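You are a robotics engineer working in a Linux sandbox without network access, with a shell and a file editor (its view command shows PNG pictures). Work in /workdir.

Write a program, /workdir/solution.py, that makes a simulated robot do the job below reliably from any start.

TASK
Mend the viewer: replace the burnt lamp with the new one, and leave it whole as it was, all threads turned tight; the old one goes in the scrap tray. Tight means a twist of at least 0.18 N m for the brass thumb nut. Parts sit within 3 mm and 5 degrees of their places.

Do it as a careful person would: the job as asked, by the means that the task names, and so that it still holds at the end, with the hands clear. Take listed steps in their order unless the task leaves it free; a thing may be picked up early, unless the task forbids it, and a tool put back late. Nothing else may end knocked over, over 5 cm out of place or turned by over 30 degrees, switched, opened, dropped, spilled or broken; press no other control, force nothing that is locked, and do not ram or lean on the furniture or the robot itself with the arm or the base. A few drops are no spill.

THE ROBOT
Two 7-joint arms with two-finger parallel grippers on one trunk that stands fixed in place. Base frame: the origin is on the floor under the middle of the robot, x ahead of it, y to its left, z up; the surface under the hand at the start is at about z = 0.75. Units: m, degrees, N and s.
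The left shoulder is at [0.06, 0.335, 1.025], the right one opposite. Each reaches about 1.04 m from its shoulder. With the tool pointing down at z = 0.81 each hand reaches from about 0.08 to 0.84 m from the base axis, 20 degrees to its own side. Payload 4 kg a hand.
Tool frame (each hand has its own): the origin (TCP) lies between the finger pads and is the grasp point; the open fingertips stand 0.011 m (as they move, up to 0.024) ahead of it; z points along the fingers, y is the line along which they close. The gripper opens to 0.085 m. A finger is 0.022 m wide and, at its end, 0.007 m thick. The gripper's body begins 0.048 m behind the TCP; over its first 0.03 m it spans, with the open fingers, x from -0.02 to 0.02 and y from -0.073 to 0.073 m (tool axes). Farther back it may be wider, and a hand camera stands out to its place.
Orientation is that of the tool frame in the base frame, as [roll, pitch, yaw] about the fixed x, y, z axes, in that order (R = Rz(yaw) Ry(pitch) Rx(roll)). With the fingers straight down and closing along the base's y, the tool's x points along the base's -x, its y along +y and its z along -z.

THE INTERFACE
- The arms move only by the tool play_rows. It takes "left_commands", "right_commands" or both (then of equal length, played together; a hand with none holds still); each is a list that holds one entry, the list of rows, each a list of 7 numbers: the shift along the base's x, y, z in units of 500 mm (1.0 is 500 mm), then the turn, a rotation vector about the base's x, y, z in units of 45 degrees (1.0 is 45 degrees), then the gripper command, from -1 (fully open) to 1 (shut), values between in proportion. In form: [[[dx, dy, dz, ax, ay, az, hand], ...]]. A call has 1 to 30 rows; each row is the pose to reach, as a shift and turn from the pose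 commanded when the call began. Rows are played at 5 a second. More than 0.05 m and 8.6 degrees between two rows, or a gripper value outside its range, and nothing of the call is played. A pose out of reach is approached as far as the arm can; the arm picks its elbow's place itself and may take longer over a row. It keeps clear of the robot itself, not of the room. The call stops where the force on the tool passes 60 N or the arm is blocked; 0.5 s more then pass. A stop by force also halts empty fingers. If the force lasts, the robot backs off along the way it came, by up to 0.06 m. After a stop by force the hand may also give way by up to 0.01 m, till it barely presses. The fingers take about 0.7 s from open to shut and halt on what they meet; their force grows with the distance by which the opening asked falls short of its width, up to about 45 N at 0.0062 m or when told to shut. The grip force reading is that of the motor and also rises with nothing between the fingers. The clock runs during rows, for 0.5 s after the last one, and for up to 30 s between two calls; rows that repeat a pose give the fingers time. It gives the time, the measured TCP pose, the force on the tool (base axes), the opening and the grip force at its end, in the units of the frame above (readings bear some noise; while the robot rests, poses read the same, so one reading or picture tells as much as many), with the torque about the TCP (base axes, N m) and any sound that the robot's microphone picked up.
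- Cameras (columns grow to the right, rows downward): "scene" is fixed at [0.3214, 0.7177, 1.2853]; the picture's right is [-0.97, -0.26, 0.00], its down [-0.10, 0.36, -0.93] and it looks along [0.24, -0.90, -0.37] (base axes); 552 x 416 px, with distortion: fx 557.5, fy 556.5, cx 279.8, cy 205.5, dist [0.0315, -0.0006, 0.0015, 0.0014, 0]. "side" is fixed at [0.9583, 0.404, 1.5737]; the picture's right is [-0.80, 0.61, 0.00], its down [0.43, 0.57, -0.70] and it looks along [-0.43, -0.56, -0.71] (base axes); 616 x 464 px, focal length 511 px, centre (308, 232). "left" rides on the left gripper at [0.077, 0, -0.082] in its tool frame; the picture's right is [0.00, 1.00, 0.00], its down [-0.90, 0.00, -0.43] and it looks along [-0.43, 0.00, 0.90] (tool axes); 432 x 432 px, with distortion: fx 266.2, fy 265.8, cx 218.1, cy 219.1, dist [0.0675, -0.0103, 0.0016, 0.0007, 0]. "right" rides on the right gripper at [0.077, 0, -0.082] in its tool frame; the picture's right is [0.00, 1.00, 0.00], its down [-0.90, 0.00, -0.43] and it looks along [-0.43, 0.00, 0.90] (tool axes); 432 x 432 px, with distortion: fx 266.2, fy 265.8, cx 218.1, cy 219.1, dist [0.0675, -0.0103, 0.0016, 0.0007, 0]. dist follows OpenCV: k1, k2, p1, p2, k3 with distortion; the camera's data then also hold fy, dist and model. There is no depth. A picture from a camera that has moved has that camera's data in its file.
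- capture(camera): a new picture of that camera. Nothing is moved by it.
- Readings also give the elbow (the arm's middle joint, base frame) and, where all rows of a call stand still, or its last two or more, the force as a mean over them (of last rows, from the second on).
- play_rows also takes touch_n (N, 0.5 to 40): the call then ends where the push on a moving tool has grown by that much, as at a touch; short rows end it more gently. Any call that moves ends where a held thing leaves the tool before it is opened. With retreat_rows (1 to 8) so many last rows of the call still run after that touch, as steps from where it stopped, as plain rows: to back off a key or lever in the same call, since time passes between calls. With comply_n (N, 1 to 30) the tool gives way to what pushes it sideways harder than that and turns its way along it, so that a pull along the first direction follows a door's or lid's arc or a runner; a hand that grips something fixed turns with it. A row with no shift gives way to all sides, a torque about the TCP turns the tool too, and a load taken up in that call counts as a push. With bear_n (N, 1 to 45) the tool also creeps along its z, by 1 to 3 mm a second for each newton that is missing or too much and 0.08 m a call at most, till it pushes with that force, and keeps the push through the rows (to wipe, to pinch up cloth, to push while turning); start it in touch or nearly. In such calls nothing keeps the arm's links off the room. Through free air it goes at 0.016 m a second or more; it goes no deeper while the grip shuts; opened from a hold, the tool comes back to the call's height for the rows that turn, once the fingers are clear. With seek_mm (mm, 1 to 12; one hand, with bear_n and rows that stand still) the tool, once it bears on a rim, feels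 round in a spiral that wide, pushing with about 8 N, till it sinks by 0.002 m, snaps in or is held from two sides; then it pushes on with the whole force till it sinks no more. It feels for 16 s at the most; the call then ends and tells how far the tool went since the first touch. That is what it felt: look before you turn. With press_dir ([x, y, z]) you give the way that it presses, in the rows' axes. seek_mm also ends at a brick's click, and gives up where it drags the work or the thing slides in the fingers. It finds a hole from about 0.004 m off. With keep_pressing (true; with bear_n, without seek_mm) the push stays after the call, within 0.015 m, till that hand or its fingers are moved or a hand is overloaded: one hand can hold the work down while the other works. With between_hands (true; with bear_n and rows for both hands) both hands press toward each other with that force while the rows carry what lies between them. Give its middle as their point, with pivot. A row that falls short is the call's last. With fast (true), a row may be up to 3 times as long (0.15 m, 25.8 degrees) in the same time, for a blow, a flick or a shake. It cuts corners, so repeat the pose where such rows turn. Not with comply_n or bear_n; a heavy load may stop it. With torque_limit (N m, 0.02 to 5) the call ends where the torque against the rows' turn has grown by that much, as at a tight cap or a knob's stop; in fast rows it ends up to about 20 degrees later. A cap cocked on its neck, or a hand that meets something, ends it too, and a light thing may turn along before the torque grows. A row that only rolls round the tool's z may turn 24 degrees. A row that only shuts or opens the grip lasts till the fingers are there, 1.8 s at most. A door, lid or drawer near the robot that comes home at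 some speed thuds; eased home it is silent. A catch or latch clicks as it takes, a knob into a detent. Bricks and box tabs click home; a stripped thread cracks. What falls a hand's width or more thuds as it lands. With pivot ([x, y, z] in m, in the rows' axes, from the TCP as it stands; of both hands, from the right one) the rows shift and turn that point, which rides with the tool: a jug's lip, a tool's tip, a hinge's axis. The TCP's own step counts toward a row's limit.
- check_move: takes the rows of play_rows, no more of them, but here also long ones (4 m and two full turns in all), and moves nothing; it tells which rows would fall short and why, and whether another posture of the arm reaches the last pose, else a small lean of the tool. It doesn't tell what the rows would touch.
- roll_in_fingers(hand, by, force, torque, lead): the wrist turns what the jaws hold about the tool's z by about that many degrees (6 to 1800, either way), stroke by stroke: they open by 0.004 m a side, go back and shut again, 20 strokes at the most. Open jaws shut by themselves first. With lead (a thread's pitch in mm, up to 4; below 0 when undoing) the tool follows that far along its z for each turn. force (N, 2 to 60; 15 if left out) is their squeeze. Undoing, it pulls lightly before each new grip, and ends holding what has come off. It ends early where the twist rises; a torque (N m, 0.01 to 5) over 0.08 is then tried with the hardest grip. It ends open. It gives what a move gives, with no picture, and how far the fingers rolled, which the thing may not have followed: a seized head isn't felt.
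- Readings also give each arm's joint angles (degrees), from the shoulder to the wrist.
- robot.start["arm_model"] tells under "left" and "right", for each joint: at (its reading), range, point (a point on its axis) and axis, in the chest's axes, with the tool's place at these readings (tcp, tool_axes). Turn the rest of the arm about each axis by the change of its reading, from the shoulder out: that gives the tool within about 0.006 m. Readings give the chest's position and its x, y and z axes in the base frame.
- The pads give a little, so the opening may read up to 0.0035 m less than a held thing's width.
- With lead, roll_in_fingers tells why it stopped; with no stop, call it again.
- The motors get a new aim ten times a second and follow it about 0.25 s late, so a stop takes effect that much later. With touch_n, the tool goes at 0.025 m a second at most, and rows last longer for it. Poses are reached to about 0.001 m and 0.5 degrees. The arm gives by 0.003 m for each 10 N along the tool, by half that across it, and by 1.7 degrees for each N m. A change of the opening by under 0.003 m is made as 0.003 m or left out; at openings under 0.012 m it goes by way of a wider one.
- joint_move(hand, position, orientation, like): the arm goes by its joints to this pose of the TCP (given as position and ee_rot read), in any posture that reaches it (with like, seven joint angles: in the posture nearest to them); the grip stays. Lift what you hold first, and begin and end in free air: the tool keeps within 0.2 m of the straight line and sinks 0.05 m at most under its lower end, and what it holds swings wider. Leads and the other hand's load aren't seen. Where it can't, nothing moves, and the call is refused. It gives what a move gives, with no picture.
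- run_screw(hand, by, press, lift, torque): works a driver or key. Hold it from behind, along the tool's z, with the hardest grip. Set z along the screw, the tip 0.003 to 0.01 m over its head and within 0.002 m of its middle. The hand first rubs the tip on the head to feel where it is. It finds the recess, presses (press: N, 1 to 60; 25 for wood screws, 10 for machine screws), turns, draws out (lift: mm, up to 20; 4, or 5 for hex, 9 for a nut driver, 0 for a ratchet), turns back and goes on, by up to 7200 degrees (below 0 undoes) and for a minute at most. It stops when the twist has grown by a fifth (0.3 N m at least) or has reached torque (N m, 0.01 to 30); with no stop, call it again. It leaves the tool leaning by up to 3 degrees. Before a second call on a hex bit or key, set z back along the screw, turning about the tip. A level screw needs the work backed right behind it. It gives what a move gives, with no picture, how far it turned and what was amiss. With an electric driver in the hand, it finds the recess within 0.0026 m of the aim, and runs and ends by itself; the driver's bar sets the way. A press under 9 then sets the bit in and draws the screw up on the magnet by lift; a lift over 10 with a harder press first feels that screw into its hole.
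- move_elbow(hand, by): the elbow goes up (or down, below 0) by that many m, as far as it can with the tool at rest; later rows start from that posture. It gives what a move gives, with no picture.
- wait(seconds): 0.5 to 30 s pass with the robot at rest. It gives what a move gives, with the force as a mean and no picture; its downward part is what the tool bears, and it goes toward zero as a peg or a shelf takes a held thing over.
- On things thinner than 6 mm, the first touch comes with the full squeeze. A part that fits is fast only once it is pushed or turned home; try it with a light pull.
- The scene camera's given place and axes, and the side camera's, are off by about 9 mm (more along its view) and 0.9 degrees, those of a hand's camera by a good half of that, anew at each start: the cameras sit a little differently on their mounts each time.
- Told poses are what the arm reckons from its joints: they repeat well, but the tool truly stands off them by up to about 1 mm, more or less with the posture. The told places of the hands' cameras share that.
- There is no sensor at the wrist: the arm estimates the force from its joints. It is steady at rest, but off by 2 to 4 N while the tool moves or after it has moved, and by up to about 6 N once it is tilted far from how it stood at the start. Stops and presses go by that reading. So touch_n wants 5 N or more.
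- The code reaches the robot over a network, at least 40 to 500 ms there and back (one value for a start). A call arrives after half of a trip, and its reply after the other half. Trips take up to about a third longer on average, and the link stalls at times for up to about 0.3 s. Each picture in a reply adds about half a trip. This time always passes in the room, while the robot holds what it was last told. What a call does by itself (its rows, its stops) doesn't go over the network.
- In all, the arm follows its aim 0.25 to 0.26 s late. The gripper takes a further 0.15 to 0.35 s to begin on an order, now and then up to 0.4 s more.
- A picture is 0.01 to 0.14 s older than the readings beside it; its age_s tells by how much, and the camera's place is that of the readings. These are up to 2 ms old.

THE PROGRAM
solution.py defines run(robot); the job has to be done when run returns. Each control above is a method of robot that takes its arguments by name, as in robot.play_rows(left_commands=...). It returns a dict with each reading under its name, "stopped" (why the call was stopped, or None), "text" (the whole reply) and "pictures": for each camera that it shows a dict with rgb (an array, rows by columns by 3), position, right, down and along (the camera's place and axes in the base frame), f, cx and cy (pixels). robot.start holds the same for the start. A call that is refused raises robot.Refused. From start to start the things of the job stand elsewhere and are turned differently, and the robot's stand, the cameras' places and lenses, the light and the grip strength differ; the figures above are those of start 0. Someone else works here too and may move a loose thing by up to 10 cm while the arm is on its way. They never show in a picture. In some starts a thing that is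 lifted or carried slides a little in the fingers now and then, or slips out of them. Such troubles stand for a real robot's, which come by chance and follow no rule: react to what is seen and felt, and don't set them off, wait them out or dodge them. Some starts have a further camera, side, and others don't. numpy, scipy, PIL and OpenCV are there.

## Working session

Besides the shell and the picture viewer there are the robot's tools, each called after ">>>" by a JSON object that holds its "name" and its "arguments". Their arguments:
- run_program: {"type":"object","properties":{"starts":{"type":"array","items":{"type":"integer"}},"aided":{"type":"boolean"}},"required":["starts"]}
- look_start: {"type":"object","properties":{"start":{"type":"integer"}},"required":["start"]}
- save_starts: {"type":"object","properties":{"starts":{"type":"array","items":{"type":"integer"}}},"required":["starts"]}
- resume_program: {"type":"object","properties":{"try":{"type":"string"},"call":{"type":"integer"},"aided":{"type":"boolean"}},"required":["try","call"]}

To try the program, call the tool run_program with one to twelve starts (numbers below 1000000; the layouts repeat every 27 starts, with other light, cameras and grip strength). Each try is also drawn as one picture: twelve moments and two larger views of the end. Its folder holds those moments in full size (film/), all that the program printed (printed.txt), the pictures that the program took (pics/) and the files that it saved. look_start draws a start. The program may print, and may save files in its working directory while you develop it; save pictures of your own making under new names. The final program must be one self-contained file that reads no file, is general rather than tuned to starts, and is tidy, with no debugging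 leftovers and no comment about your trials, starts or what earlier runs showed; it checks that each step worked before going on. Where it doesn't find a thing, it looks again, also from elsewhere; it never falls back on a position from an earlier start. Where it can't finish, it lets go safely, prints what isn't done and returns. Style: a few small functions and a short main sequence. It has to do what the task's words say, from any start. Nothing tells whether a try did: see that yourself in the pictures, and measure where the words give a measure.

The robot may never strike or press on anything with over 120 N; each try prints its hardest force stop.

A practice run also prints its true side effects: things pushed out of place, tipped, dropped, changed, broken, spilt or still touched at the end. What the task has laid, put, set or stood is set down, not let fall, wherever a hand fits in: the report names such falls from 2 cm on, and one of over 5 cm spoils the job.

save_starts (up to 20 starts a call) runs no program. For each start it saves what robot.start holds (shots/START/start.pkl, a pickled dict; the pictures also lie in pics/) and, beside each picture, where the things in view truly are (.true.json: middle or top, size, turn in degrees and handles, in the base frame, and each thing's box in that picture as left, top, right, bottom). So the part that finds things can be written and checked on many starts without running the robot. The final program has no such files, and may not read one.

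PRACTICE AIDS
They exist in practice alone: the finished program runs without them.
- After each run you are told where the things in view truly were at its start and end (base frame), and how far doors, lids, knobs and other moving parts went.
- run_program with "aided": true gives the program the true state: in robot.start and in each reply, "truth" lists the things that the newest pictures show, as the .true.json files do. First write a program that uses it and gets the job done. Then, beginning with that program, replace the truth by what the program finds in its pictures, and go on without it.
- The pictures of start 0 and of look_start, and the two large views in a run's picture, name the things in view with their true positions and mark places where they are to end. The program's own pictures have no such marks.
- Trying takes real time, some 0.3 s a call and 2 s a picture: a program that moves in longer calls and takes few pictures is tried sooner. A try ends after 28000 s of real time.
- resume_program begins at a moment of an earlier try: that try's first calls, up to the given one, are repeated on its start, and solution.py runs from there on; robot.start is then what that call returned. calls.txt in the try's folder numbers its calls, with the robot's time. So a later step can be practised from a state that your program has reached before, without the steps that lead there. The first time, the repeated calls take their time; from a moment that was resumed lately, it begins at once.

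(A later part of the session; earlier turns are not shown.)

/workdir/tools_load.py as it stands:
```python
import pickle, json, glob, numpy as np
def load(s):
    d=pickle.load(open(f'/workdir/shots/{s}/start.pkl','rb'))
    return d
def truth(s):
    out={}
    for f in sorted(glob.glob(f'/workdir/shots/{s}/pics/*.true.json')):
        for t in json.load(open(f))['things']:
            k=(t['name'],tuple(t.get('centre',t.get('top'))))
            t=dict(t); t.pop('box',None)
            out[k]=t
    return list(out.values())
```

View /workdir/v/a.jpg

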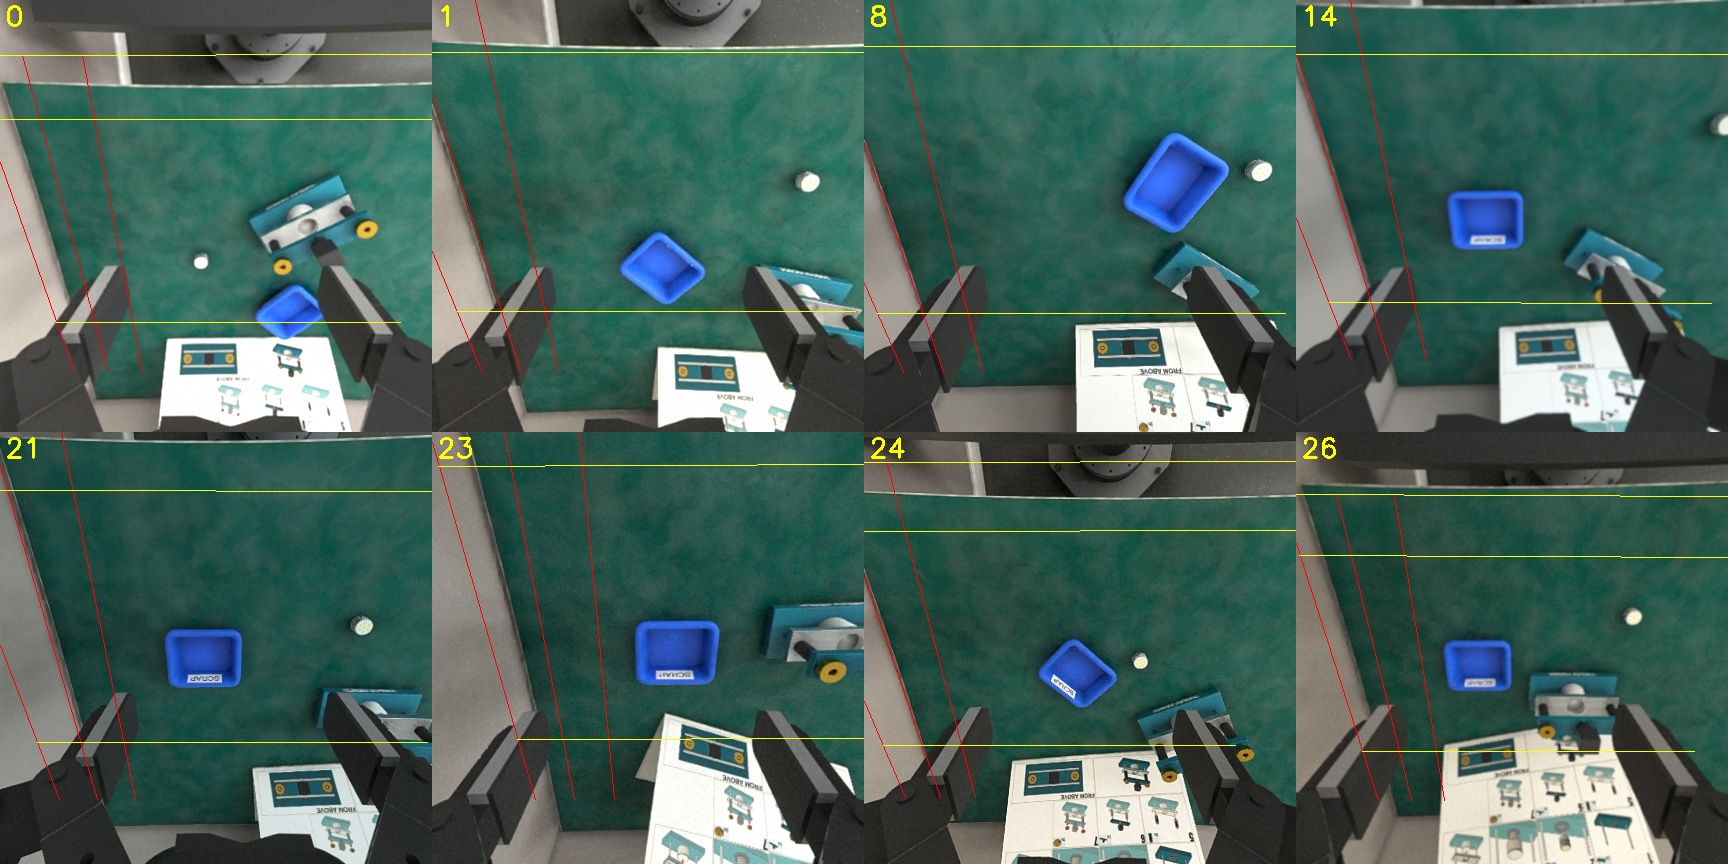

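```bash
cd /workdir; python3 - <<'E'
from tools_load import *
import cv2
d=load(0); p=d['pictures']['scene']
tcp=np.array(d['left_position'])
def bp(u,v,y):
    K=np.array([[p['f'],0,p['cx']],[0,p['fy'],p['cy']],[0,0,1]])
    n=cv2.undistortPoints(np.array([[[u/2.2-0.27,v/2.2-0.27]]]),K,p['dist'])[0,0]
    r=p['along']+n[0]*p['right']+n[1]*p['down']
    X=p['position']+r*(y-p['position'][1])/r[1]
    return np.array([-(X[0]-tcp[0]),-(X[2]-tcp[2])])
o=bp(648,410,tcp[1]+0.046)-[0,0.011]; print('offset',o)
for n,(u,v),dy in [('fb',(554,120),.015),('fb',(556,193),.015),('fb',(600,195),.015),('cam',(835,124),.012),('cam',(880,152),.012),('cam',(852,204),.012),('cam',(805,176),.012),('body',(591,100),0),('body',(752,100),0),('bodybot',(752,135),0),('vis',(843,30),0),('vis',(843,62),0)]:
    print(n,np.round(bp(u,v,tcp[1]+dy)-o,3))
T={}
for s in range(27):
    T=[t for t in truth(s) if t['name']=='leaflet']
    if T: print(s,T)
E
```

```text
offset [-0.01110754 -0.01148961]
fb [-0.054 -0.116]
fb [-0.053 -0.083]
fb [-0.032 -0.083]
cam [ 0.075 -0.118]
cam [ 0.095 -0.107]
cam [ 0.085 -0.083]
cam [ 0.063 -0.095]
body [-0.04  -0.124]
body [ 0.036 -0.126]
bodybot [ 0.037 -0.111]
vis [ 0.074 -0.156]
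vis [ 0.075 -0.143]
```

```bash
cd /workdir; cat > lib1.py <<'E'
import numpy as np, pickle, re
from scipy.spatial.transform import Rotation as Rot
np.set_printoptions(suppress=True,precision=4,linewidth=200)
LOG=open('log.txt','w')
def log(*a): print(*a,file=LOG,flush=True)
UP=np.array([0,0,1.0])
def tool(yaw,lean=0.0): return Rot.from_euler('yz',[180+lean,yaw],degrees=True)
def at(xy,z): return np.array([xy[0],xy[1],z],float)
def extra(rep): return ' | '.join(l for l in rep['text'].split('\n') if not l.startswith(('t:','left_','right_','chest','left joints','right joints')))
class Hand:
    def __init__(s,robot,side):
        s.robot,s.side=robot,side; s.sign=1 if side=='left' else -1
        s.shoulder=np.array([0.06,0.335*s.sign,1.025])
        s.read(robot.start); s.aim,s.aim_rot=s.pos,s.rot
        s.opening=0.085 if robot.start[side+'_finger_force']<3 and s.gap>0.08 else (s.gap if robot.start[side+'_finger_force']<3 else 0)
        m=s.rot.as_matrix(); s.yaw=s.wound(np.degrees(np.arctan2(-m[0,1],m[1,1])),s.pos); s.lean=np.degrees(np.arctan2(m[2,0],-m[2,2]))*1.0
        log('init',s.yaw,s.lean,(tool(s.yaw,s.lean)*s.rot.inv()).magnitude())
    def bearing(s,p): return np.degrees(np.arctan2(p[1]-s.shoulder[1],p[0]-s.shoulder[0]))
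    def wound(s,yaw,p):
        a=s.bearing(p); return a+s.sign*((s.sign*(yaw-a))%360)
    def stretch(s,p,yaw,lean): return np.linalg.norm(p-0.3095*tool(yaw,lean).apply([0,0,1])-s.shoulder)
    def read(s,rep):
        s.rep=rep; s.pos=np.array(rep[s.side+'_position'],float); s.rot=Rot.from_euler('xyz',rep[s.side+'_ee_rot'],degrees=True)
        s.gap=rep[s.side+'_finger_gap']; s.force=np.array(rep[s.side+'_force']); s.torque=np.array(rep[s.side+'_ft_torque'])
    def play(s,path,tag='',**kw):
        for k in range(0,len(path),30):
            rows,last=[],np.zeros(3)
            for p,yaw,lean,op in path[k:k+30]:
                v=(tool(yaw,lean)*s.aim_rot.inv()).as_rotvec(degrees=True); n=np.linalg.norm(v)
                if n>1e-6:
                    w=v*(1-360/n)
                    if np.linalg.norm(w-last)<np.linalg.norm(v-last): v=w
                last=v
                rows.append([*map(float,(p-s.aim)/0.5),*map(float,v/45),float(np.clip(1-op/0.0425,-1,1))])
            t0=s.rep['t']
            rep=s.robot.play_rows(**{s.side+'_commands':[rows]},**kw); s.read(rep)
            s.aim,s.aim_rot,s.yaw,s.lean,s.opening=p,tool(yaw,lean),yaw,lean,op
            log('%s %-8s t %.1f (%.1f) aim %s y%.0f l%.0f err %s rerr %s F %s T %s gap %.4f %.0f J %s'%(s.side[0],tag,rep['t'],rep['t']-t0,p,yaw,lean,np.round((s.pos-p)*1e3,1),np.round((s.rot*s.aim_rot.inv()).as_rotvec(degrees=True),1),s.force,s.torque,s.gap,rep[s.side+'_finger_force'],[int(j) for j in rep[s.side+'_joint angles']]),rep['stopped'] or '',extra(rep))
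            if rep['stopped'] or 'out of reach' in rep['text'] or 'bear_n' in kw:
                s.resync(); 
                if 'bear_n' not in kw: return False
        return True
    def resync(s):
        s.aim,s.aim_rot=s.pos,s.rot
        m=s.rot.as_matrix(); s.yaw=s.wound(np.degrees(np.arctan2(-m[0,1],m[1,1])),s.pos)
    def line(s,p=None,yaw=None,lean=None,op=None,step=0.04,turn=8.0):
        p=s.aim if p is None else p; yaw=s.yaw if yaw is None else yaw; lean=s.lean if lean is None else lean; op=s.opening if op is None else op
        n=int(max(1,np.ceil(np.linalg.norm(p-s.aim)/step),np.ceil(np.hypot(yaw-s.yaw,lean-s.lean)/turn)))
        return [(s.aim+(p-s.aim)*k/n,s.yaw+(yaw-s.yaw)*k/n,s.lean+(lean-s.lean)*k/n,op) for k in range(1,n+1)]
    def go(s,p=None,yaw=None,lean=None,op=None,step=0.04,turn=8.0,tag='',**kw): return s.play(s.line(p,yaw,lean,op,step,turn),tag,**kw)
    def grip(s,op): return s.go(op=op,tag='grip')
    def settle(s):
        p,R=s.aim,s.aim_rot; s.aim,s.aim_rot=s.pos,s.rot; s.play([(p,s.yaw,s.lean,s.opening)],'settle')
    def cap(s,c=None,names=None):
        rep=s.robot.capture(camera=c or s.side)
        if 'truth' in rep: log('   truth',' '.join('%s%s y%d t%d;'%(t['name'].split()[-1],t['centre'],t['yaw'],t['tilt']) for t in rep['truth'] if 'centre' in t and (names is None and t['name'].split()[-1] not in ('cup','tray','leaflet','roller') or names and t['name'].split()[-1] in names)))
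        return rep
def thing(rep,name): return [t for t in rep['truth'] if t['name'].endswith(name)]
E
cat lib1.py > solution.py; cat >> solution.py <<'E'
def undo(H,n,z,fast):
    a=H.bearing(n); lo,hi=a+22,a+338
    H.go(at(n,0.97),lo,0,0.04); H.go(at(n,z+0.01)); H.go(at(n,z)); H.settle(); H.settle()
    turned=0
    for k in range(11):
        z1=z+0.00125*(hi-lo)/360
        H.play([(H.aim,H.yaw,0,0)]+H.line(at(n,z1),hi,0,0,turn=23),'turn',fast=fast); turned+=hi-lo; z=z1
        if turned>1800:
            z0=H.pos[2]; H.go(at(n,z+0.0025),tag='pull %d'%turned); H.cap(names=['nut'])
            if H.pos[2]-z0>0.0015:
                H.go(at(n,z+0.005),tag='pull2')
                if H.pos[2]-z0>0.0035: return z
            H.go(at(n,z))
        H.play([(H.aim,H.yaw,0,0.04)]+H.line(at(n,z),lo,0,0.04,turn=23),'back',fast=fast)
def run(robot):
    H=Hand(robot,'left'); R=Hand(robot,'right')
    R.go(np.array([0.28,-0.27,1.2]),-30)
    nuts=sorted([np.array(t['centre']) for t in thing(robot.start,'nut')],key=lambda p:-p[1])
    for i,n in enumerate(nuts):
        z=undo(H,n,0.908,bool(i))
        H.go(at(n,0.97),step=0.02); H.cap(names=['nut'])
        spot=np.array([0.36+0.08*i,0.3])
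        H.go(at(spot,0.97),90); H.go(at(spot,0.79)); H.go(at(spot,0.776),step=0.005); H.cap(names=['nut']); H.grip(0.045); H.cap(names=['nut']); H.go(at(spot,0.82)); H.cap(names=['nut']); H.go(at(spot,0.97))
    H.cap('scene')
E
python3 -c "
from scipy.spatial.transform import Rotation as Rot
import numpy as np
print(np.round(Rot.from_euler('yz',[180+20,0],degrees=True).as_matrix(),2))"; rm log.txt
```

```text
[[-0.94  0.   -0.34]
 [ 0.    1.    0.  ]
 [ 0.34  0.   -0.94]]
rm: cannot remove 'log.txt': No such file or directory
```

>>> {"name": "run_program", "arguments": {"starts": [10,12,7], "aided": true}}

```text
start 10: the program ran to its end; ended at 218 s after 77 calls; force stops 0; side effects: none; picture: runs/006_start10/film.png
truly, at the start (base frame, m): viewer base middle [0.525, 0.071, 0.821], turned -100.0 degrees; lamp middle [0.562, -0.086, 0.763], turned 131.0 degrees; white diffuser middle [0.525, 0.071, 0.79], turned -100.0 degrees; stage plate middle [0.525, 0.071, 0.814], turned -100.0 degrees; camera bridge middle [0.525, 0.071, 0.901], turned -100.0 degrees; black spacer sleeve middle [0.537, 0.14, 0.845], turned -100.0 degrees; black spacer sleeve middle [0.512, 0.002, 0.845], turned -100.0 degrees; brass thumb nut middle [0.537, 0.14, 0.889], turned -100.0 degrees; brass thumb nut middle [0.512, 0.002, 0.889], turned -100.0 degrees; scrap tray top [0.52, -0.265, 0.753], turned 90.0 degrees; scrap tray middle [0.52, -0.265, 0.77], turned -90.0 degrees
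truly, at the end (base frame, m): viewer base middle [0.525, 0.071, 0.821], turned -100.0 degrees; lamp middle [0.562, -0.086, 0.763], turned 131.0 degrees; white diffuser middle [0.525, 0.071, 0.79], turned -100.0 degrees; stage plate middle [0.525, 0.071, 0.814], turned -100.0 degrees; camera bridge middle [0.525, 0.071, 0.901], turned -100.0 degrees; black spacer sleeve middle [0.537, 0.14, 0.845], turned -100.0 degrees; black spacer sleeve middle [0.512, 0.002, 0.845], turned -100.0 degrees; brass thumb nut middle [0.36, 0.3, 0.757], turned 77.0 degrees; brass thumb nut middle [0.439, 0.301, 0.757], turned 47.0 degrees; scrap tray top [0.52, -0.265, 0.753], turned 90.0 degrees; green catch cup middle [0.515, 0.435, 0.771], turned -90.0 degrees; yellow catch cup middle [0.605, 0.435, 0.771], turned -90.0 degrees

start 12: the program ran to its end; ended at 215 s after 77 calls; force stops 0; side effects: none; picture: runs/006_start12/film.png
truly, at the start (base frame, m): viewer base middle [0.488, 0.062, 0.821], turned -88.0 degrees; lamp middle [0.721, 0.161, 0.763], turned 169.0 degrees; white diffuser middle [0.488, 0.062, 0.79], turned -88.0 degrees; stage plate middle [0.488, 0.062, 0.814], turned -88.0 degrees; camera bridge middle [0.488, 0.062, 0.901], turned -88.0 degrees; black spacer sleeve middle [0.485, 0.132, 0.845], turned -88.0 degrees; black spacer sleeve middle [0.491, -0.008, 0.845], turned -88.0 degrees; brass thumb nut middle [0.485, 0.132, 0.889], turned -88.0 degrees; brass thumb nut middle [0.491, -0.008, 0.889], turned -88.0 degrees; scrap tray top [0.702, -0.034, 0.753], turned 76.0 degrees
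truly, at the end (base frame, m): viewer base middle [0.488, 0.062, 0.821], turned -88.0 degrees; lamp middle [0.721, 0.161, 0.763], turned 169.0 degrees; white diffuser middle [0.488, 0.062, 0.79], turned -88.0 degrees; stage plate middle [0.488, 0.062, 0.814], turned -88.0 degrees; camera bridge middle [0.488, 0.062, 0.901], turned -88.0 degrees; black spacer sleeve middle [0.485, 0.132, 0.845], turned -88.0 degrees; black spacer sleeve middle [0.491, -0.008, 0.845], turned -88.0 degrees; brass thumb nut middle [0.36, 0.299, 0.757], turned 93.0 degrees; brass thumb nut middle [0.441, 0.298, 0.757], turned 62.0 degrees; scrap tray top [0.702, -0.034, 0.753], turned 76.0 degrees; green catch cup middle [0.565, 0.485, 0.771], turned -90.0 degrees; yellow catch cup middle [0.655, 0.485, 0.771], turned -90.0 degrees; stepped roller middle [0.668, 0.584, 0.773], turned 90.0 degrees; red catch cup middle [0.745, 0.485, 0.771], turned -90.0 degrees; roller rest middle [0.675, 0.615, 0.763], turned 0.0 degrees

start 7: the program ran to its end; ended at 270 s after 87 calls; force stops 0; side effects: none; picture: runs/006_start7/film.png
truly, at the start (base frame, m): viewer base middle [0.552, 0.067, 0.821], turned -81.0 degrees; lamp middle [0.741, 0.07, 0.763], turned 169.0 degrees; white diffuser middle [0.552, 0.067, 0.79], turned -81.0 degrees; stage plate middle [0.552, 0.067, 0.814], turned -81.0 degrees; camera bridge middle [0.552, 0.067, 0.901], turned -81.0 degrees; black spacer sleeve middle [0.541, 0.136, 0.845], turned -81.0 degrees; black spacer sleeve middle [0.564, -0.002, 0.845], turned -81.0 degrees; brass thumb nut middle [0.541, 0.136, 0.889], turned -81.0 degrees; brass thumb nut middle [0.564, -0.002, 0.889], turned -81.0 degrees; scrap tray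 top [0.52, -0.215, 0.753], turned 90.0 degrees; scrap tray middle [0.52, -0.215, 0.77], turned -90.0 degrees
truly, at the end (base frame, m): viewer base middle [0.552, 0.067, 0.821], turned -81.0 degrees; lamp middle [0.741, 0.07, 0.763], turned 169.0 degrees; white diffuser middle [0.551, 0.067, 0.79], turned -81.0 degrees; stage plate middle [0.551, 0.067, 0.814], turned -81.0 degrees; camera bridge middle [0.552, 0.067, 0.901], turned -81.0 degrees; black spacer sleeve middle [0.54, 0.136, 0.845], turned -80.0 degrees; black spacer sleeve middle [0.563, -0.002, 0.845], turned -80.0 degrees; brass thumb nut middle [0.36, 0.299, 0.757], turned 65.0 degrees; brass thumb nut middle [0.439, 0.299, 0.757], turned 28.0 degrees; scrap tray top [0.52, -0.215, 0.753], turned 90.0 degrees; green catch cup middle [0.515, 0.485, 0.771], turned -90.0 degrees; yellow catch cup middle [0.605, 0.485, 0.771], turned -90.0 degrees; red catch cup middle [0.695, 0.485, 0.771], turned -90.0 degrees; stepped roller middle [0.618, 0.584, 0.773], turned 90.0 degrees; roller rest middle [0.625, 0.615, 0.763], turned 0.0 degrees; stepped roller middle [0.618, 0.646, 0.773], turned 90.0 degrees
```

```bash
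cd /workdir; d=$(ls -d runs/*_start10 | tail -1); echo $d; ls $d; cut -c1-250 $d/log.txt | sed 's/  */ /g' | awk 'NR<14 || NR>20'
```

```text
runs/006_start10
calls.txt
film
film.png
log.txt
pics
printed.txt
solution.py
init 7.105427357601002e-15 0.0 1.7319813297105776e-16
init 7.105427357601002e-15 0.0 1.7319813297105776e-16
r t 1.8 (1.8) aim [ 0.28 -0.27 1.2 ] y-30 l0 err [-0.9 -0.5 -0.5] rerr [ 0.1 -0.3 0. ] F [-0.7 1.8 -1.7] T [-0.27 -0.03 -0.07] gap 0.0851 0 J [-15, -11, -21, 87, -4, 103, 143] 
l t 3.6 (3.6) aim [0.537 0.14 0.97 ] y-0 l0 err [ 0.7 0.2 -0.5] rerr [-0.1 0.1 -0.1] F [-0.6 -0.2 0.9] T [ 0. -0.09 -0.04] gap 0.0403 0 J [8, 33, -21, 77, 12, 71, 149] 
l t 4.7 (1.1) aim [0.537 0.14 0.918] y-0 l0 err [ 0.3 -0.1 -0.1] rerr [-0.1 0. -0.1] F [ 0. -0.6 0.3] T [-0.03 -0.03 -0.1 ] gap 0.0403 0 J [8, 36, -21, 83, 13, 63, 147] 
l t 5.5 (0.8) aim [0.537 0.14 0.908] y-0 l0 err [-0.5 -0.4 -0.6] rerr [-0.1 0. -0.1] F [-0.1 -0.6 0.9] T [ 0.02 -0.01 -0.11] gap 0.0403 0 J [8, 36, -21, 84, 14, 61, 147] 
l settle t 6.3 (0.8) aim [0.537 0.14 0.908] y-0 l0 err [0.6 0.4 1. ] rerr [-0.2 -0.1 -0.1] F [ 0. -0.6 0.5] T [ 0.1 -0.04 -0.14] gap 0.0403 0 J [8, 36, -21, 83, 14, 62, 147] 
l settle t 7.2 (0.9) aim [0.537 0.14 0.908] y-0 l0 err [-0.5 -0.5 -0.3] rerr [ 0.3 0.1 -0.1] F [ 0.8 -0.5 0.1] T [ 0.04 0.06 -0.15] gap 0.0403 0 J [9, 36, -21, 83, 14, 62, 147] 
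l turn t 13.2 (6.0) aim [0.537 0.14 0.9091] y316 l0 err [-0.6 0. -0.7] rerr [ 0.1 -0.2 0.4] F [-0.5 -0.3 1.3] T [0.1 0.07 0.07] gap 0.0287 37 J [59, 54, 77, 86, -53, 81, -116] 
l back t 18.9 (5.7) aim [0.537 0.14 0.9091] y-0 l0 err [0.5 0.2 0.1] rerr [ 0. 0. -0.1] F [-0.6 0.3 1.2] T [-0.05 -0.28 -0.08] gap 0.0399 0 J [-12, 54, -70, 82, 51, 78, 119] 
l turn t 24.6 (5.7) aim [0.537 0.14 0.9102] y316 l0 err [ 0.1 -0.4 -0.9] rerr [ 0.2 -0.2 0.3] F [ 1.1 -2.1 -2.3] T [-0.1 -0.01 0. ] gap 0.0300 37 J [60, 54, 78, 86, -53, 82, -115] 
l back t 30.3 (5.7) aim [0.537 0.14 0.9102] y-0 l0 err [ 0.1 0.4 -0.1] rerr [0. 0.1 0.1] F [-0.6 0.3 0.9] T [-0.11 -0.04 0.08] gap 0.0409 0 J [-13, 58, -77, 82, 56, 83, 116] 
l turn t 36.0 (5.7) aim [0.537 0.14 0.9113] y316 l0 err [-0.2 -0.5 -1. ] rerr [ 0.3 -0.1 0.1] F [-1. 0. -1.2] T [-0.03 -0.15 -0.07] gap 0.0290 36 J [59, 52, 75, 86, -51, 80, -117] 
 truth nut[0.537, 0.14, 0.896] y-12 t0; nut[0.512, 0.002, 0.889] y-100 t0;
l t 72.5 (1.0) aim [0.537 0.14 0.9146] y316 l0 err [-0.2 -0.2 -0.9] rerr [ 0.1 -0.4 -0.2] F [-2. -0.9 -1.9] T [ 0.02 -0.13 0.05] gap 0.0300 37 J [60, 53, 78, 86, -52, 82, -115] 
l back t 78.4 (5.9) aim [0.537 0.14 0.9146] y-0 l0 err [-0.2 0.2 -0.7] rerr [0.3 0.2 0.1] F [ 0.2 -0.5 0.1] T [-0.04 -0.02 0. ] gap 0.0396 0 J [-13, 58, -78, 82, 57, 84, 116] 
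l turn t 84.2 (5.8) aim [0.537 0.14 0.9157] y316 l0 err [ 0.3 0. -0.1] rerr [0.3 0. 0.2] F [-0.9 -1.1 0.3] T [-0.04 0.05 0.08] gap 0.0290 37 J [60, 55, 81, 85, -54, 85, -115] 
l pull 2212 t 85.1 (0.9) aim [0.537 0.14 0.9182] y316 l0 err [-0.1 -0.1 -0.6] rerr [ 0.2 -0.1 0.2] F [-0.2 -0.6 -0.2] T [0.02 0.08 0.01] gap 0.0290 37 J [60, 55, 81, 85, -54, 85, -115] 
 truth nut[0.537, 0.14, 0.899] y-58 t0; nut[0.512, 0.002, 0.889] y-100 t0;
l pull2 t 86.2 (1.1) aim [0.537 0.14 0.9207] y316 l0 err [-0.2 -0.1 0. ] rerr [ 0.2 -0.1 0.2] F [-0.1 -0.1 0.2] T [-0.08 0.09 0.04] gap 0.0290 37 J [60, 55, 81, 85, -54, 85, -115] 
l t 87.4 (1.2) aim [0.537 0.14 0.97 ] y316 l0 err [-0.4 0. 0.1] rerr [ 0.2 -0.1 0.2] F [-0.3 0. 1.2] T [ 0.04 -0.05 -0.01] gap 0.0290 37 J [60, 51, 82, 80, -50, 90, -118] 
 truth nut[0.537, 0.14, 0.951] y-58 t0; nut[0.512, 0.002, 0.889] y-100 t0;
l t 94.1 (6.7) aim [0.36 0.3 0.97] y90 l0 err [-0.7 -0.1 -0.3] rerr [-0.2 0.3 0.1] F [ 0.6 -1.2 0.9] T [ 0.27 0.04 -0.04] gap 0.0290 37 J [45, 4, 43, 118, -4, 58, 90] 
l t 95.7 (1.6) aim [0.36 0.3 0.79] y90 l0 err [ 0. -0.2 0. ] rerr [-0.2 0.2 0.3] F [0.1 0.3 1.2] T [ 0.01 -0.11 -0.05] gap 0.0290 37 J [26, 29, 28, 133, -35, 24, 121] 
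l t 96.9 (1.2) aim [0.36 0.3 0.776] y90 l0 err [0.3 0.1 0.1] rerr [-0.1 0.3 0.2] F [0.2 0.8 1.8] T [-0.14 -0.01 -0.01] gap 0.0290 37 J [24, 31, 24, 133, -38, 21, 123] 
 truth nut[0.36, 0.3, 0.758] y77 t0; nut[0.512, 0.002, 0.889] y-100 t0;
l grip t 98.4 (1.5) aim [0.36 0.3 0.776] y90 l0 err [-0.1 0. -0.8] rerr [-0.2 0.3 0.2] F [-0.2 0.4 1.5] T [-0.1 -0.01 0. ] gap 0.0452 0 J [23, 32, 24, 133, -38, 21, 123] 
 truth nut[0.36, 0.3, 0.757] y77 t0; nut[0.512, 0.002, 0.889] y-100 t0;
l t 99.6 (1.2) aim [0.36 0.3 0.82] y90 l0 err [-0.4 0.3 -0.4] rerr [-0.2 0.2 0.3] F [ 0.5 -0.2 -0.4] T [ 0.11 -0.01 -0.02] gap 0.0452 0 J [31, 25, 33, 132, -28, 29, 115] 
 truth nut[0.36, 0.3, 0.757] y77 t0; nut[0.512, 0.002, 0.889] y-100 t0;
l t 101.4 (1.8) aim [0.36 0.3 0.97] y90 l0 err [-0.5 0.5 -0.3] rerr [-0.2 0.2 0.2] F [ 0. -0.9 0.8] T [ 0.06 -0.13 0.02] gap 0.0452 0 J [47, 4, 46, 118, -4, 58, 90] 
l t 105.0 (3.6) aim [0.512 0.002 0.97 ] y-14 l0 err [-0.1 0.2 -0.8] rerr [0.3 0.1 0.3] F [-0.9 0.6 0.6] T [-0.04 -0.16 -0.15] gap 0.0399 0 J [45, 37, 17, 67, -10, 76, 165] 
l t 106.0 (1.0) aim [0.512 0.002 0.918] y-14 l0 err [ 0.6 -0.2 -0.8] rerr [0.4 0.2 0.2] F [-0.2 -0.6 1.2] T [-0.03 -0.04 0.07] gap 0.0399 0 J [44, 40, 16, 72, -10, 68, 166] 
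l t 106.8 (0.8) aim [0.512 0.002 0.908] y-14 l0 err [-0.3 -0.2 -0.3] rerr [0.4 0.2 0.2] F [-0.7 0. 0.9] T [ 0.1 -0.25 -0.05] gap 0.0399 0 J [44, 40, 15, 73, -10, 67, 166] 
l settle t 107.7 (0.9) aim [0.512 0.002 0.908] y-14 l0 err [ 0.9 0.3 -0.4] rerr [-0.1 0. 0.2] F [-0.9 -1. 1.1] T [ 0.23 -0.32 -0.16] gap 0.0399 0 J [44, 40, 15, 74, -11, 66, 166] 
l settle t 108.5 (0.8) aim [0.512 0.002 0.908] y-14 l0 err [-1. -0.2 -0.3] rerr [-0.1 0. -0.3] F [-0.4 -0.6 1.2] T [ 0.19 -0.16 -0.13] gap 0.0399 0 J [44, 40, 15, 74, -11, 66, 166] 
l turn t 114.8 (6.3) aim [0.512 0.002 0.9091] y302 l0 err [-0.6 0.4 -0.2] rerr [ 0.1 -0.3 -0. ] F [0. 1.8 0.9] T [ 0.28 -0.18 -0.11] gap 0.0297 37 J [70, 62, 84, 76, -61, 91, -116] 
l back t 120.6 (5.8) aim [0.512 0.002 0.9091] y-14 l0 err [-0.4 -0.5 0.6] rerr [-0.3 -0.2 -0.5] F [ 0.4 -0.7 0.1] T [ 0.09 0.1 -0.08] gap 0.0403 0 J [7, 55, -64, 72, 48, 79, 126] 
l turn t 126.4 (5.8) aim [0.512 0.002 0.9102] y302 l0 err [-0.4 0.4 -0.7] rerr [ 0.1 -0.3 0.1] F [ 1.2 1.3 -2.7] T [ 0.07 -0.08 0.05] gap 0.0290 37 J [68, 55, 72, 75, -52, 84, -121] 
l back t 132.2 (5.8) aim [0.512 0.002 0.9102] y-14 l0 err [-0.6 -0.1 0.9] rerr [-0.2 -0.4 -0.5] F [-0.3 -0.1 0.9] T [ 0.06 -0.05 -0.1 ] gap 0.0399 0 J [6, 58, -71, 72, 54, 83, 123] 
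l turn t 138.2 (6.0) aim [0.512 0.002 0.9113] y302 l0 err [-0.2 0.2 0.5] rerr [ 0. -0.2 -0.1] F [0.6 0.4 0.4] T [ 0.09 -0.02 0.07] gap 0.0300 37 J [68, 55, 72, 75, -52, 84, -121] 
l back t 144.0 (5.8) aim [0.512 0.002 0.9113] y-14 l0 err [-0.2 -0.4 0.5] rerr [-0. -0.1 -0.6] F [-0.2 -0.7 0.9] T [ 0.17 0.1 -0.09] gap 0.0399 0 J [6, 58, -71, 72, 54, 83, 123] 
l turn t 150.2 (6.2) aim [0.512 0.002 0.9124] y302 l0 err [-0.3 0.1 -0.6] rerr [-0.2 -0.2 -0.3] F [ 0.7 0.2 -1.2] T [ 0.2 -0.17 -0.04] gap 0.0290 37 J [68, 55, 72, 75, -52, 84, -121] 
l back t 156.2 (6.0) aim [0.512 0.002 0.9124] y-14 l0 err [-0.7 0.2 0.1] rerr [ 0.1 -0.1 -0.2] F [0.6 0.1 1.3] T [-0.06 0.03 -0.02] gap 0.0399 0 J [6, 58, -71, 72, 54, 84, 123] 
l turn t 162.0 (5.8) aim [0.512 0.002 0.9135] y302 l0 err [-0.6 0.4 -0.1] rerr [ 0.1 -0.3 -0. ] F [0.7 0.5 0.7] T [ 0.15 -0.19 -0.15] gap 0.0300 37 J [68, 54, 71, 75, -50, 83, -122] 
l back t 167.9 (5.9) aim [0.512 0.002 0.9135] y-14 l0 err [-1.1 -0.4 1. ] rerr [-0.2 -0.3 -0.4] F [0.4 0.2 1. ] T [-0.03 -0.05 0.03] gap 0.0396 0 J [7, 55, -64, 72, 48, 80, 126] 
l turn t 173.6 (5.7) aim [0.512 0.002 0.9146] y302 l0 err [-0.9 0.6 0.4] rerr [-0.1 -0.2 0.2] F [-0.4 3.4 0.6] T [-0.06 -0.07 0.01] gap 0.0290 36 J [68, 54, 70, 75, -50, 83, -122] 
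l pull 1896 t 174.4 (0.8) aim [0.512 0.002 0.9171] y302 l0 err [-0.8 0.5 -2.1] rerr [-0. -0.1 0.2] F [ 0.3 3. -2.5] T [-0.06 -0.12 0. ] gap 0.0290 37 J [68, 54, 70, 75, -50, 83, -122] 
 truth nut[0.36, 0.3, 0.757] y77 t0; nut[0.512, 0.002, 0.896] y-12 t0;
l t 175.5 (1.1) aim [0.512 0.002 0.9146] y302 l0 err [-0.9 0.5 0.4] rerr [-0. -0.1 0.2] F [-0.5 3.5 1. ] T [-0.02 -0.1 0. ] gap 0.0290 36 J [68, 54, 70, 75, -50, 83, -122] 
l back t 181.1 (5.6) aim [0.512 0.002 0.9146] y-14 l0 err [-0.3 -0.4 0.3] rerr [-0.2 -0.3 -0.3] F [-0.7 -0.7 2. ] T [ 0.32 -0.16 0.08] gap 0.0403 0 J [7, 55, -64, 72, 48, 80, 126] 
l turn t 187.2 (6.1) aim [0.512 0.002 0.9157] y302 l0 err [-0.9 -0.1 1. ] rerr [-0.1 -0.3 -0.2] F [0.8 0.5 1.3] T [ 0.06 -0.01 0.03] gap 0.0300 37 J [67, 53, 69, 75, -49, 82, -123] 
l pull 2212 t 188.0 (0.8) aim [0.512 0.002 0.9182] y302 l0 err [-1.1 -0.3 -0.5] rerr [-0.1 -0.3 -0.4] F [0. 0.2 0.3] T [-0.09 0.04 0.06] gap 0.0300 37 J [67, 53, 69, 75, -49, 82, -123] 
 truth nut[0.36, 0.3, 0.757] y77 t0; nut[0.511, 0.002, 0.899] y-56 t0;
l t 189.0 (1.0) aim [0.512 0.002 0.9157] y302 l0 err [-1. 0. -0.1] rerr [ 0. -0.2 -0.3] F [-0.1 0.7 0.7] T [-0.21 -0.04 0.05] gap 0.0300 37 J [67, 53, 68, 75, -49, 82, -123] 
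l back t 194.9 (5.9) aim [0.512 0.002 0.9157] y-14 l0 err [-0.5 0. 0.7] rerr [-0.1 -0.2 -0.2] F [-0.5 0.3 1.4] T [-0.05 -0.08 0.02] gap 0.0396 0 J [6, 58, -71, 72, 54, 84, 123] 
l turn t 200.9 (6.0) aim [0.512 0.002 0.9168] y302 l0 err [-0.6 -0.1 0.7] rerr [-0.1 -0.3 -0. ] F [-0.1 0.7 1. ] T [ 0.27 -0.11 0.04] gap 0.0290 36 J [67, 53, 69, 75, -49, 82, -123] 
l pull 2528 t 201.8 (0.9) aim [0.512 0.002 0.9193] y302 l0 err [-0.9 -0.2 0.2] rerr [-0.2 -0.2 -0.3] F [-0.2 -0.8 -0.1] T [ 0.24 -0.06 -0.09] gap 0.0290 37 J [67, 53, 69, 75, -49, 82, -123] 
 truth nut[0.36, 0.3, 0.757] y77 t0; nut[0.512, 0.001, 0.9] y-102 t0;
l pull2 t 202.8 (1.0) aim [0.512 0.002 0.9218] y302 l0 err [-0.8 0. 0. ] rerr [-0.2 -0.2 -0.3] F [-0.4 -0.3 -0.3] T [ 0.15 -0.1 -0.09] gap 0.0290 36 J [67, 53, 69, 74, -48, 82, -123] 
l t 204.1 (1.3) aim [0.512 0.002 0.97 ] y302 l0 err [-0.7 0.3 0.3] rerr [-0.2 -0.2 -0.2] F [-0.7 -0.6 0.5] T [ 0.02 -0.19 0.01] gap 0.0290 36 J [66, 49, 70, 69, -46, 88, -126] 
 truth nut[0.36, 0.3, 0.757] y77 t0; nut[0.512, 0.002, 0.951] y-102 t0;
l t 210.3 (6.2) aim [0.44 0.3 0.97] y90 l0 err [-0.6 -0.2 0.4] rerr [ 0.1 -0.1 -0.2] F [-0.3 -1.3 0.7] T [ 0.36 -0.06 -0.05] gap 0.0290 36 J [26, 15, 28, 105, -7, 61, 94] 
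l t 211.9 (1.6) aim [0.44 0.3 0.79] y90 l0 err [-0.8 -0.3 0.7] rerr [ 0.1 -0.1 -0.1] F [ 0.2 -0.8 0.5] T [0.13 0.04 0.1 ] gap 0.0290 36 J [19, 34, 21, 119, -23, 30, 108] 
l t 213.2 (1.3) aim [0.44 0.3 0.776] y90 l0 err [-0.8 0.2 0.7] rerr [ 0.1 -0. -0.1] F [-1.2 -1. 3.1] T [ 0.16 -0.2 -0.06] gap 0.0290 37 J [18, 36, 19, 119, -24, 28, 109] 
 truth nut[0.36, 0.3, 0.757] y77 t0; nut[0.439, 0.301, 0.758] y47 t0;
l grip t 214.8 (1.6) aim [0.44 0.3 0.776] y90 l0 err [-0.8 0.2 0.7] rerr [ 0.1 -0. -0.1] F [-1. -1. 2.4] T [ 0.15 -0.21 -0.07] gap 0.0452 0 J [18, 36, 19, 119, -24, 28, 109] 
 truth nut[0.36, 0.3, 0.757] y77 t0; nut[0.439, 0.301, 0.757] y47 t0;
l t 216.1 (1.3) aim [0.44 0.3 0.82] y90 l0 err [-0.2 0.7 1.1] rerr [-0. -0.1 0. ] F [-1. -0.3 0.8] T [ 0.11 -0.14 -0.15] gap 0.0452 0 J [21, 30, 23, 117, -19, 35, 105] 
 truth nut[0.36, 0.3, 0.757] y77 t0; nut[0.439, 0.301, 0.757] y47 t0;
l t 217.7 (1.6) aim [0.44 0.3 0.97] y90 l0 err [-1.1 0.5 0.5] rerr [ 0.1 -0.2 -0.1] F [-0.1 -0.2 0.6] T [ 0.08 0.02 -0.04] gap 0.0452 0 J [28, 15, 29, 105, -8, 61, 95] 
 truth base[0.525, 0.071, 0.821] y-100 t0; lamp[0.562, -0.086, 0.763] y131 t0; diffuser[0.525, 0.071, 0.79] y-100 t0; plate[0.525, 0.071, 0.814] y-100 t0; bridge[0.525, 0.071, 0.901] y-100 t0; sleeve[0.537, 0.14, 0.845] y-100 t0; sleeve[0.512, 0.00
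```

```bash
cd /workdir; cat lib1.py > solution.py; cat >> solution.py <<'E'
def move(H,name,src,z,yaw,op,ztop,spot,dz,yaw2):
    yaw=H.wound(yaw,at(src,0)); yaw2=H.wound(yaw2,at(spot,0))
    H.go(at(src,0.97),yaw,0,op); H.go(at(src,z+0.03)); H.cap(names=[name]); H.go(at(src,z),step=0.02); H.grip(0); H.cap(names=[name])
    H.go(at(src,ztop),step=0.02,tag='lift'); H.cap(names=[name]); H.go(at(src,0.97))
    H.go(at(spot,0.97),yaw2); H.go(at(spot,z-dz+0.01)); H.go(at(spot,z-dz+0.0005),step=0.005); H.cap(names=[name]); H.grip(op); H.go(at(spot,z-dz+0.04)); H.cap(names=[name]); H.go(at(spot,0.97))
def run(robot):
    H=Hand(robot,'left')
    c=np.array([0.525,0.071]); y=-100; u=np.array([np.cos(np.radians(y)),np.sin(np.radians(y))])
    move(H,'bridge',c,0.925,y+180,0.055,0.955,(0.62,0.28),0.12,90)
    move(H,'sleeve',c-0.07*u,0.873,y+180,0.04,0.95,(0.33,0.2),0.07,90)
    move(H,'sleeve',c+0.07*u,0.873,y+180,0.04,0.95,(0.39,0.2),0.07,90)
    move(H,'plate',c,0.831,y+180,0.07,0.92,(0.38,0.02),0.058,90)
    move(H,'diffuser',c,0.805,y+180+45,0.07,0.84,(0.52,0.28),0.022,90)
    H.go(at(c,0.97),y+180+45,0,0.05); H.go(at(c,0.84)); H.cap(); H.go(at(c,0.805),step=0.02); H.grip(0); H.cap(); H.go(at(c,0.83),step=0.005); H.cap(); H.go(at(c,0.87)); H.cap();  H.go(at(c,0.97)); H.cap(); H.cap('scene'); H.cap('side')
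E
```

```text
(no output)
```

>>> {"name": "resume_program", "arguments": {"try": "006_start10", "call": 77, "aided": true}}

```text
start 10: the program ran to its end; ended at 319 s after 99 calls; force stops 0; side effects: ls burnt is still touched; picture: runs/007_start10/film.png
truly, at the start (base frame, m): viewer base middle [0.525, 0.071, 0.821], turned -100.0 degrees; lamp middle [0.562, -0.086, 0.763], turned 131.0 degrees; white diffuser middle [0.525, 0.071, 0.79], turned -100.0 degrees; stage plate middle [0.525, 0.071, 0.814], turned -100.0 degrees; camera bridge middle [0.525, 0.071, 0.901], turned -100.0 degrees; black spacer sleeve middle [0.537, 0.14, 0.845], turned -100.0 degrees; black spacer sleeve middle [0.512, 0.002, 0.845], turned -100.0 degrees; brass thumb nut middle [0.537, 0.14, 0.889], turned -100.0 degrees; brass thumb nut middle [0.512, 0.002, 0.889], turned -100.0 degrees; scrap tray top [0.52, -0.265, 0.753], turned 90.0 degrees; scrap tray middle [0.52, -0.265, 0.77], turned -90.0 degrees
truly, at the end (base frame, m): viewer base middle [0.525, 0.071, 0.821], turned -100.0 degrees; lamp middle [0.562, -0.086, 0.763], turned 131.0 degrees; white diffuser middle [0.52, 0.281, 0.768], turned -135.0 degrees; stage plate middle [0.38, 0.02, 0.756], turned -90.0 degrees; camera bridge middle [0.686, 0.116, 0.768], turned -94.0 degrees; black spacer sleeve middle [0.33, 0.2, 0.775], turned -91.0 degrees; black spacer sleeve middle [0.39, 0.199, 0.775], turned -99.0 degrees; brass thumb nut middle [0.36, 0.3, 0.757], turned 77.0 degrees; brass thumb nut middle [0.439, 0.301, 0.757], turned 47.0 degrees; burnt lamp middle [0.525, 0.071, 0.949], turned -100.0 degrees; scrap tray top [0.52, -0.265, 0.753], turned 90.0 degrees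; leaflet middle [0.81, -0.056, 0.883], turned -93.0 degrees; scrap tray middle [0.52, -0.265, 0.77], turned -90.0 degrees; yellow catch cup middle [0.605, 0.435, 0.771], turned -90.0 degrees
```

```bash
cd /workdir; d=$(ls -d runs/* | tail -1); echo $d; cut -c1-250 $d/log.txt | sed 's/  */ /g; s/J \[[^]]*\]//; s/rerr \[[^]]*\]//; s/T \[[^]]*\]//' | grep -E "truth|grip|lift|stop|lean|reach" | cut -c1-330; ls $d/pics | grep png | tr '\n' ' '
```

```text
runs/007_start10
 truth bridge[0.525, 0.071, 0.901] y-100 t0;
l grip t 224.9 (1.4) aim [0.525 0.071 0.925] y80 l0 err [ 0. -0.5 -0.2]  F [0.8 0.1 1.4]  gap 0.0340 36  
 truth bridge[0.525, 0.071, 0.901] y-100 t0;
l lift t 226.2 (1.3) aim [0.525 0.071 0.955] y80 l0 err [0. 0.1 0.3]  F [-0.1 -1.9 -2.1]  gap 0.0340 36  
 truth bridge[0.525, 0.071, 0.931] y-100 t0;
l t 228.8 (1.4) aim [0.62 0.28 0.97] y90 l0 err [-30.3 -69.4 0. ]  F [-0.2 -1. 0.4]  gap 0.0000 26  stopped in row 5 (left hand): the held thing left the tool; the 
 truth bridge[0.686, 0.116, 0.768] y-94 t91;
l grip t 233.3 (1.8) aim [0.62 0.28 0.8055] y87 l0 err [-0.3 -0.3 0.2]  F [ 0. -0.2 1.7]  gap 0.0554 0  
 truth bridge[0.686, 0.116, 0.768] y-94 t91;
 truth sleeve[0.537, 0.14, 0.842] y-100 t1; sleeve[0.512, 0.002, 0.855] y-102 t1;
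l grip t 242.4 (1.2) aim [0.5372 0.1399 0.873 ] y80 l0 err [ 0.2 -0.3 0. ]  F [-0.1 -0.7 0.8]  gap 0.0201 37  
 truth sleeve[0.538, 0.14, 0.842] y-101 t0; sleeve[0.512, 0.002, 0.855] y-102 t1;
l lift t 244.0 (1.6) aim [0.5372 0.1399 0.95 ] y80 l0 err [0.1 0.4 0.2]  F [-1.1 -0.3 0.5]  gap 0.0201 37  
 truth sleeve[0.537, 0.141, 0.919] y-101 t0; sleeve[0.512, 0.002, 0.855] y-102 t1;
 truth sleeve[0.33, 0.2, 0.775] y-91 t0; sleeve[0.512, 0.002, 0.855] y-102 t1;
l grip t 251.4 (1.9) aim [0.33 0.2 0.8035] y90 l0 err [-0.5 -0.3 2.4]  F [-0.9 -0.6 2.2]  gap 0.0396 0  
 truth sleeve[0.33, 0.2, 0.775] y-91 t0; sleeve[0.512, 0.002, 0.855] y-102 t1;
 truth sleeve[0.33, 0.2, 0.775] y-91 t0; sleeve[0.512, 0.002, 0.855] y-102 t1;
l grip t 259.7 (1.4) aim [0.5128 0.0021 0.873 ] y80 l0 err [-0.2 0.4 0. ]  F [0. 0. 1.2]  gap 0.0201 37  
 truth sleeve[0.33, 0.2, 0.775] y-91 t0; sleeve[0.513, 0.002, 0.855] y-104 t1;
l lift t 261.4 (1.7) aim [0.5128 0.0021 0.95 ] y80 l0 err [-0. -0.2 -0.3]  F [-1.2 -1.7 1. ]  gap 0.0201 36  
 truth sleeve[0.33, 0.2, 0.775] y-91 t0; sleeve[0.513, 0.001, 0.933] y-105 t0;
 truth sleeve[0.33, 0.2, 0.775] y-91 t0; sleeve[0.39, 0.199, 0.786] y-95 t1;
l grip t 268.5 (1.6) aim [0.39 0.2 0.8035] y90 l0 err [ 0.1 -0.4 0. ]  F [-0.4 -0.6 0.8]  gap 0.0396 0  
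 truth sleeve[0.33, 0.2, 0.775] y-91 t0; sleeve[0.39, 0.199, 0.775] y-99 t0;
 truth plate[0.525, 0.071, 0.817] y-100 t6;
l grip t 277.0 (1.8) aim [0.525 0.071 0.831] y80 l0 err [-0.6 -0.1 -0.2]  F [-3. -1.5 1.5]  gap 0.0505 37  
 truth plate[0.525, 0.071, 0.817] y-100 t6;
l lift t 278.8 (1.8) aim [0.525 0.071 0.92 ] y80 l0 err [ 0.5 0.4 -0.2]  F [ 0.2 -1.5 -1.7]  gap 0.0502 36  
 truth plate[0.525, 0.071, 0.906] y-100 t5;
 truth plate[0.381, 0.02, 0.761] y-90 t3;
l grip t 285.6 (1.5) aim [0.38 0.02 0.7735] y90 l0 err [ 0.3 -0.2 0.4]  F [ 0.5 -1.1 2.5]  gap 0.0709 0  
 truth plate[0.38, 0.02, 0.756] y-90 t0;
 truth diffuser[0.524, 0.07, 0.79] y-101 t0;
l grip t 294.3 (1.8) aim [0.525 0.071 0.805] y125 l0 err [ 0.2 -0.5 0.3]  F [-1.2 -0.4 0.9]  gap 0.0541 37  
 truth diffuser[0.525, 0.071, 0.79] y-100 t0;
l lift t 295.6 (1.3) aim [0.525 0.071 0.84 ] y125 l0 err [-0.8 0.1 0.3]  F [-0.1 -0.6 0.2]  gap 0.0541 37  
 truth diffuser[0.524, 0.071, 0.825] y-100 t0;
 truth diffuser[0.52, 0.281, 0.768] y-135 t0;
l grip t 303.3 (1.5) aim [0.52 0.28 0.7835] y90 l0 err [-0.2 0.1 0. ]  F [ 0.1 -1.3 2. ]  gap 0.0700 0  
 truth diffuser[0.52, 0.281, 0.768] y-135 t0;
 truth base[0.525, 0.071, 0.821] y-100 t0; lamp[0.562, -0.086, 0.763] y131 t0; diffuser[0.52, 0.281, 0.768] y-135 t0; plate[0.38, 0.02, 0.756] y-90 t0; bridge[0.686, 0.116, 0.768] y-94 t91; sleeve[0.33, 0.2, 0.775] y-91 t0; sleeve[0.39, 0.199, 0.77
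l grip t 312.5 (2.0) aim [0.525 0.071 0.805] y125 l0 err [-0.4 -0.3 -0.1]  F [-0.8 -0.6 1.7]  gap 0.0300 37  
 truth base[0.525, 0.071, 0.821] y-100 t0; lamp[0.562, -0.086, 0.763] y131 t0; diffuser[0.52, 0.281, 0.768] y-135 t0; plate[0.38, 0.02, 0.756] y-90 t0; bridge[0.686, 0.116, 0.768] y-94 t91; sleeve[0.33, 0.2, 0.775] y-91 t0; sleeve[0.39, 0.199, 0.77
 truth base[0.525, 0.071, 0.821] y-100 t0; lamp[0.562, -0.086, 0.763] y131 t0; diffuser[0.52, 0.281, 0.768] y-135 t0; plate[0.38, 0.02, 0.756] y-90 t0; bridge[0.686, 0.116, 0.768] y-94 t91; sleeve[0.33, 0.2, 0.775] y-91 t0; sleeve[0.39, 0.199, 0.77
 truth base[0.525, 0.071, 0.821] y-100 t0; lamp[0.562, -0.086, 0.763] y131 t0; diffuser[0.52, 0.281, 0.768] y-135 t0; plate[0.38, 0.02, 0.756] y-90 t0; bridge[0.686, 0.116, 0.768] y-94 t91; sleeve[0.33, 0.2, 0.775] y-91 t0; sleeve[0.39, 0.199, 0.77
 truth base[0.525, 0.071, 0.821] y-100 t0; lamp[0.562, -0.086, 0.763] y131 t0; diffuser[0.52, 0.281, 0.768] y-135 t0; plate[0.38, 0.02, 0.756] y-90 t0; bridge[0.686, 0.116, 0.768] y-94 t91; sleeve[0.33, 0.2, 0.775] y-91 t0; sleeve[0.39, 0.199, 0.77
 truth base[0.525, 0.071, 0.821] y-100 t0; lamp[0.562, -0.086, 0.763] y131 t0; diffuser[0.52, 0.281, 0.768] y-135 t0; plate[0.38, 0.02, 0.756] y-90 t0; bridge[0.686, 0.116, 0.768] y-94 t91; sleeve[0.33, 0.2, 0.775] y-91 t0; sleeve[0.39, 0.199, 0.77
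 truth base[0.525, 0.071, 0.821] y-100 t0; lamp[0.562, -0.086, 0.763] y131 t0; diffuser[0.52, 0.281, 0.768] y-135 t0; plate[0.38, 0.02, 0.756] y-90 t0; bridge[0.686, 0.116, 0.768] y-94 t91; sleeve[0.33, 0.2, 0.775] y-91 t0; sleeve[0.39, 0.199, 0.77
104_scene.png 107_left.png 110_left.png 112_left.png 118_left.png 121_left.png 125_left.png 128_left.png 131_left.png 136_left.png 139_left.png 144_left.png 147_left.png 149_left.png 154_left.png 157_left.png 162_left.png 165_left.png 167_left.png 172_left.png 176_left.png 180_left.png 183_left.png 185_left.png 191_left.png 194_left.png 198_left.png 201_left.png 203_left.png 205_left.png 208_left.png 209_scene.png 210_side.png 
```

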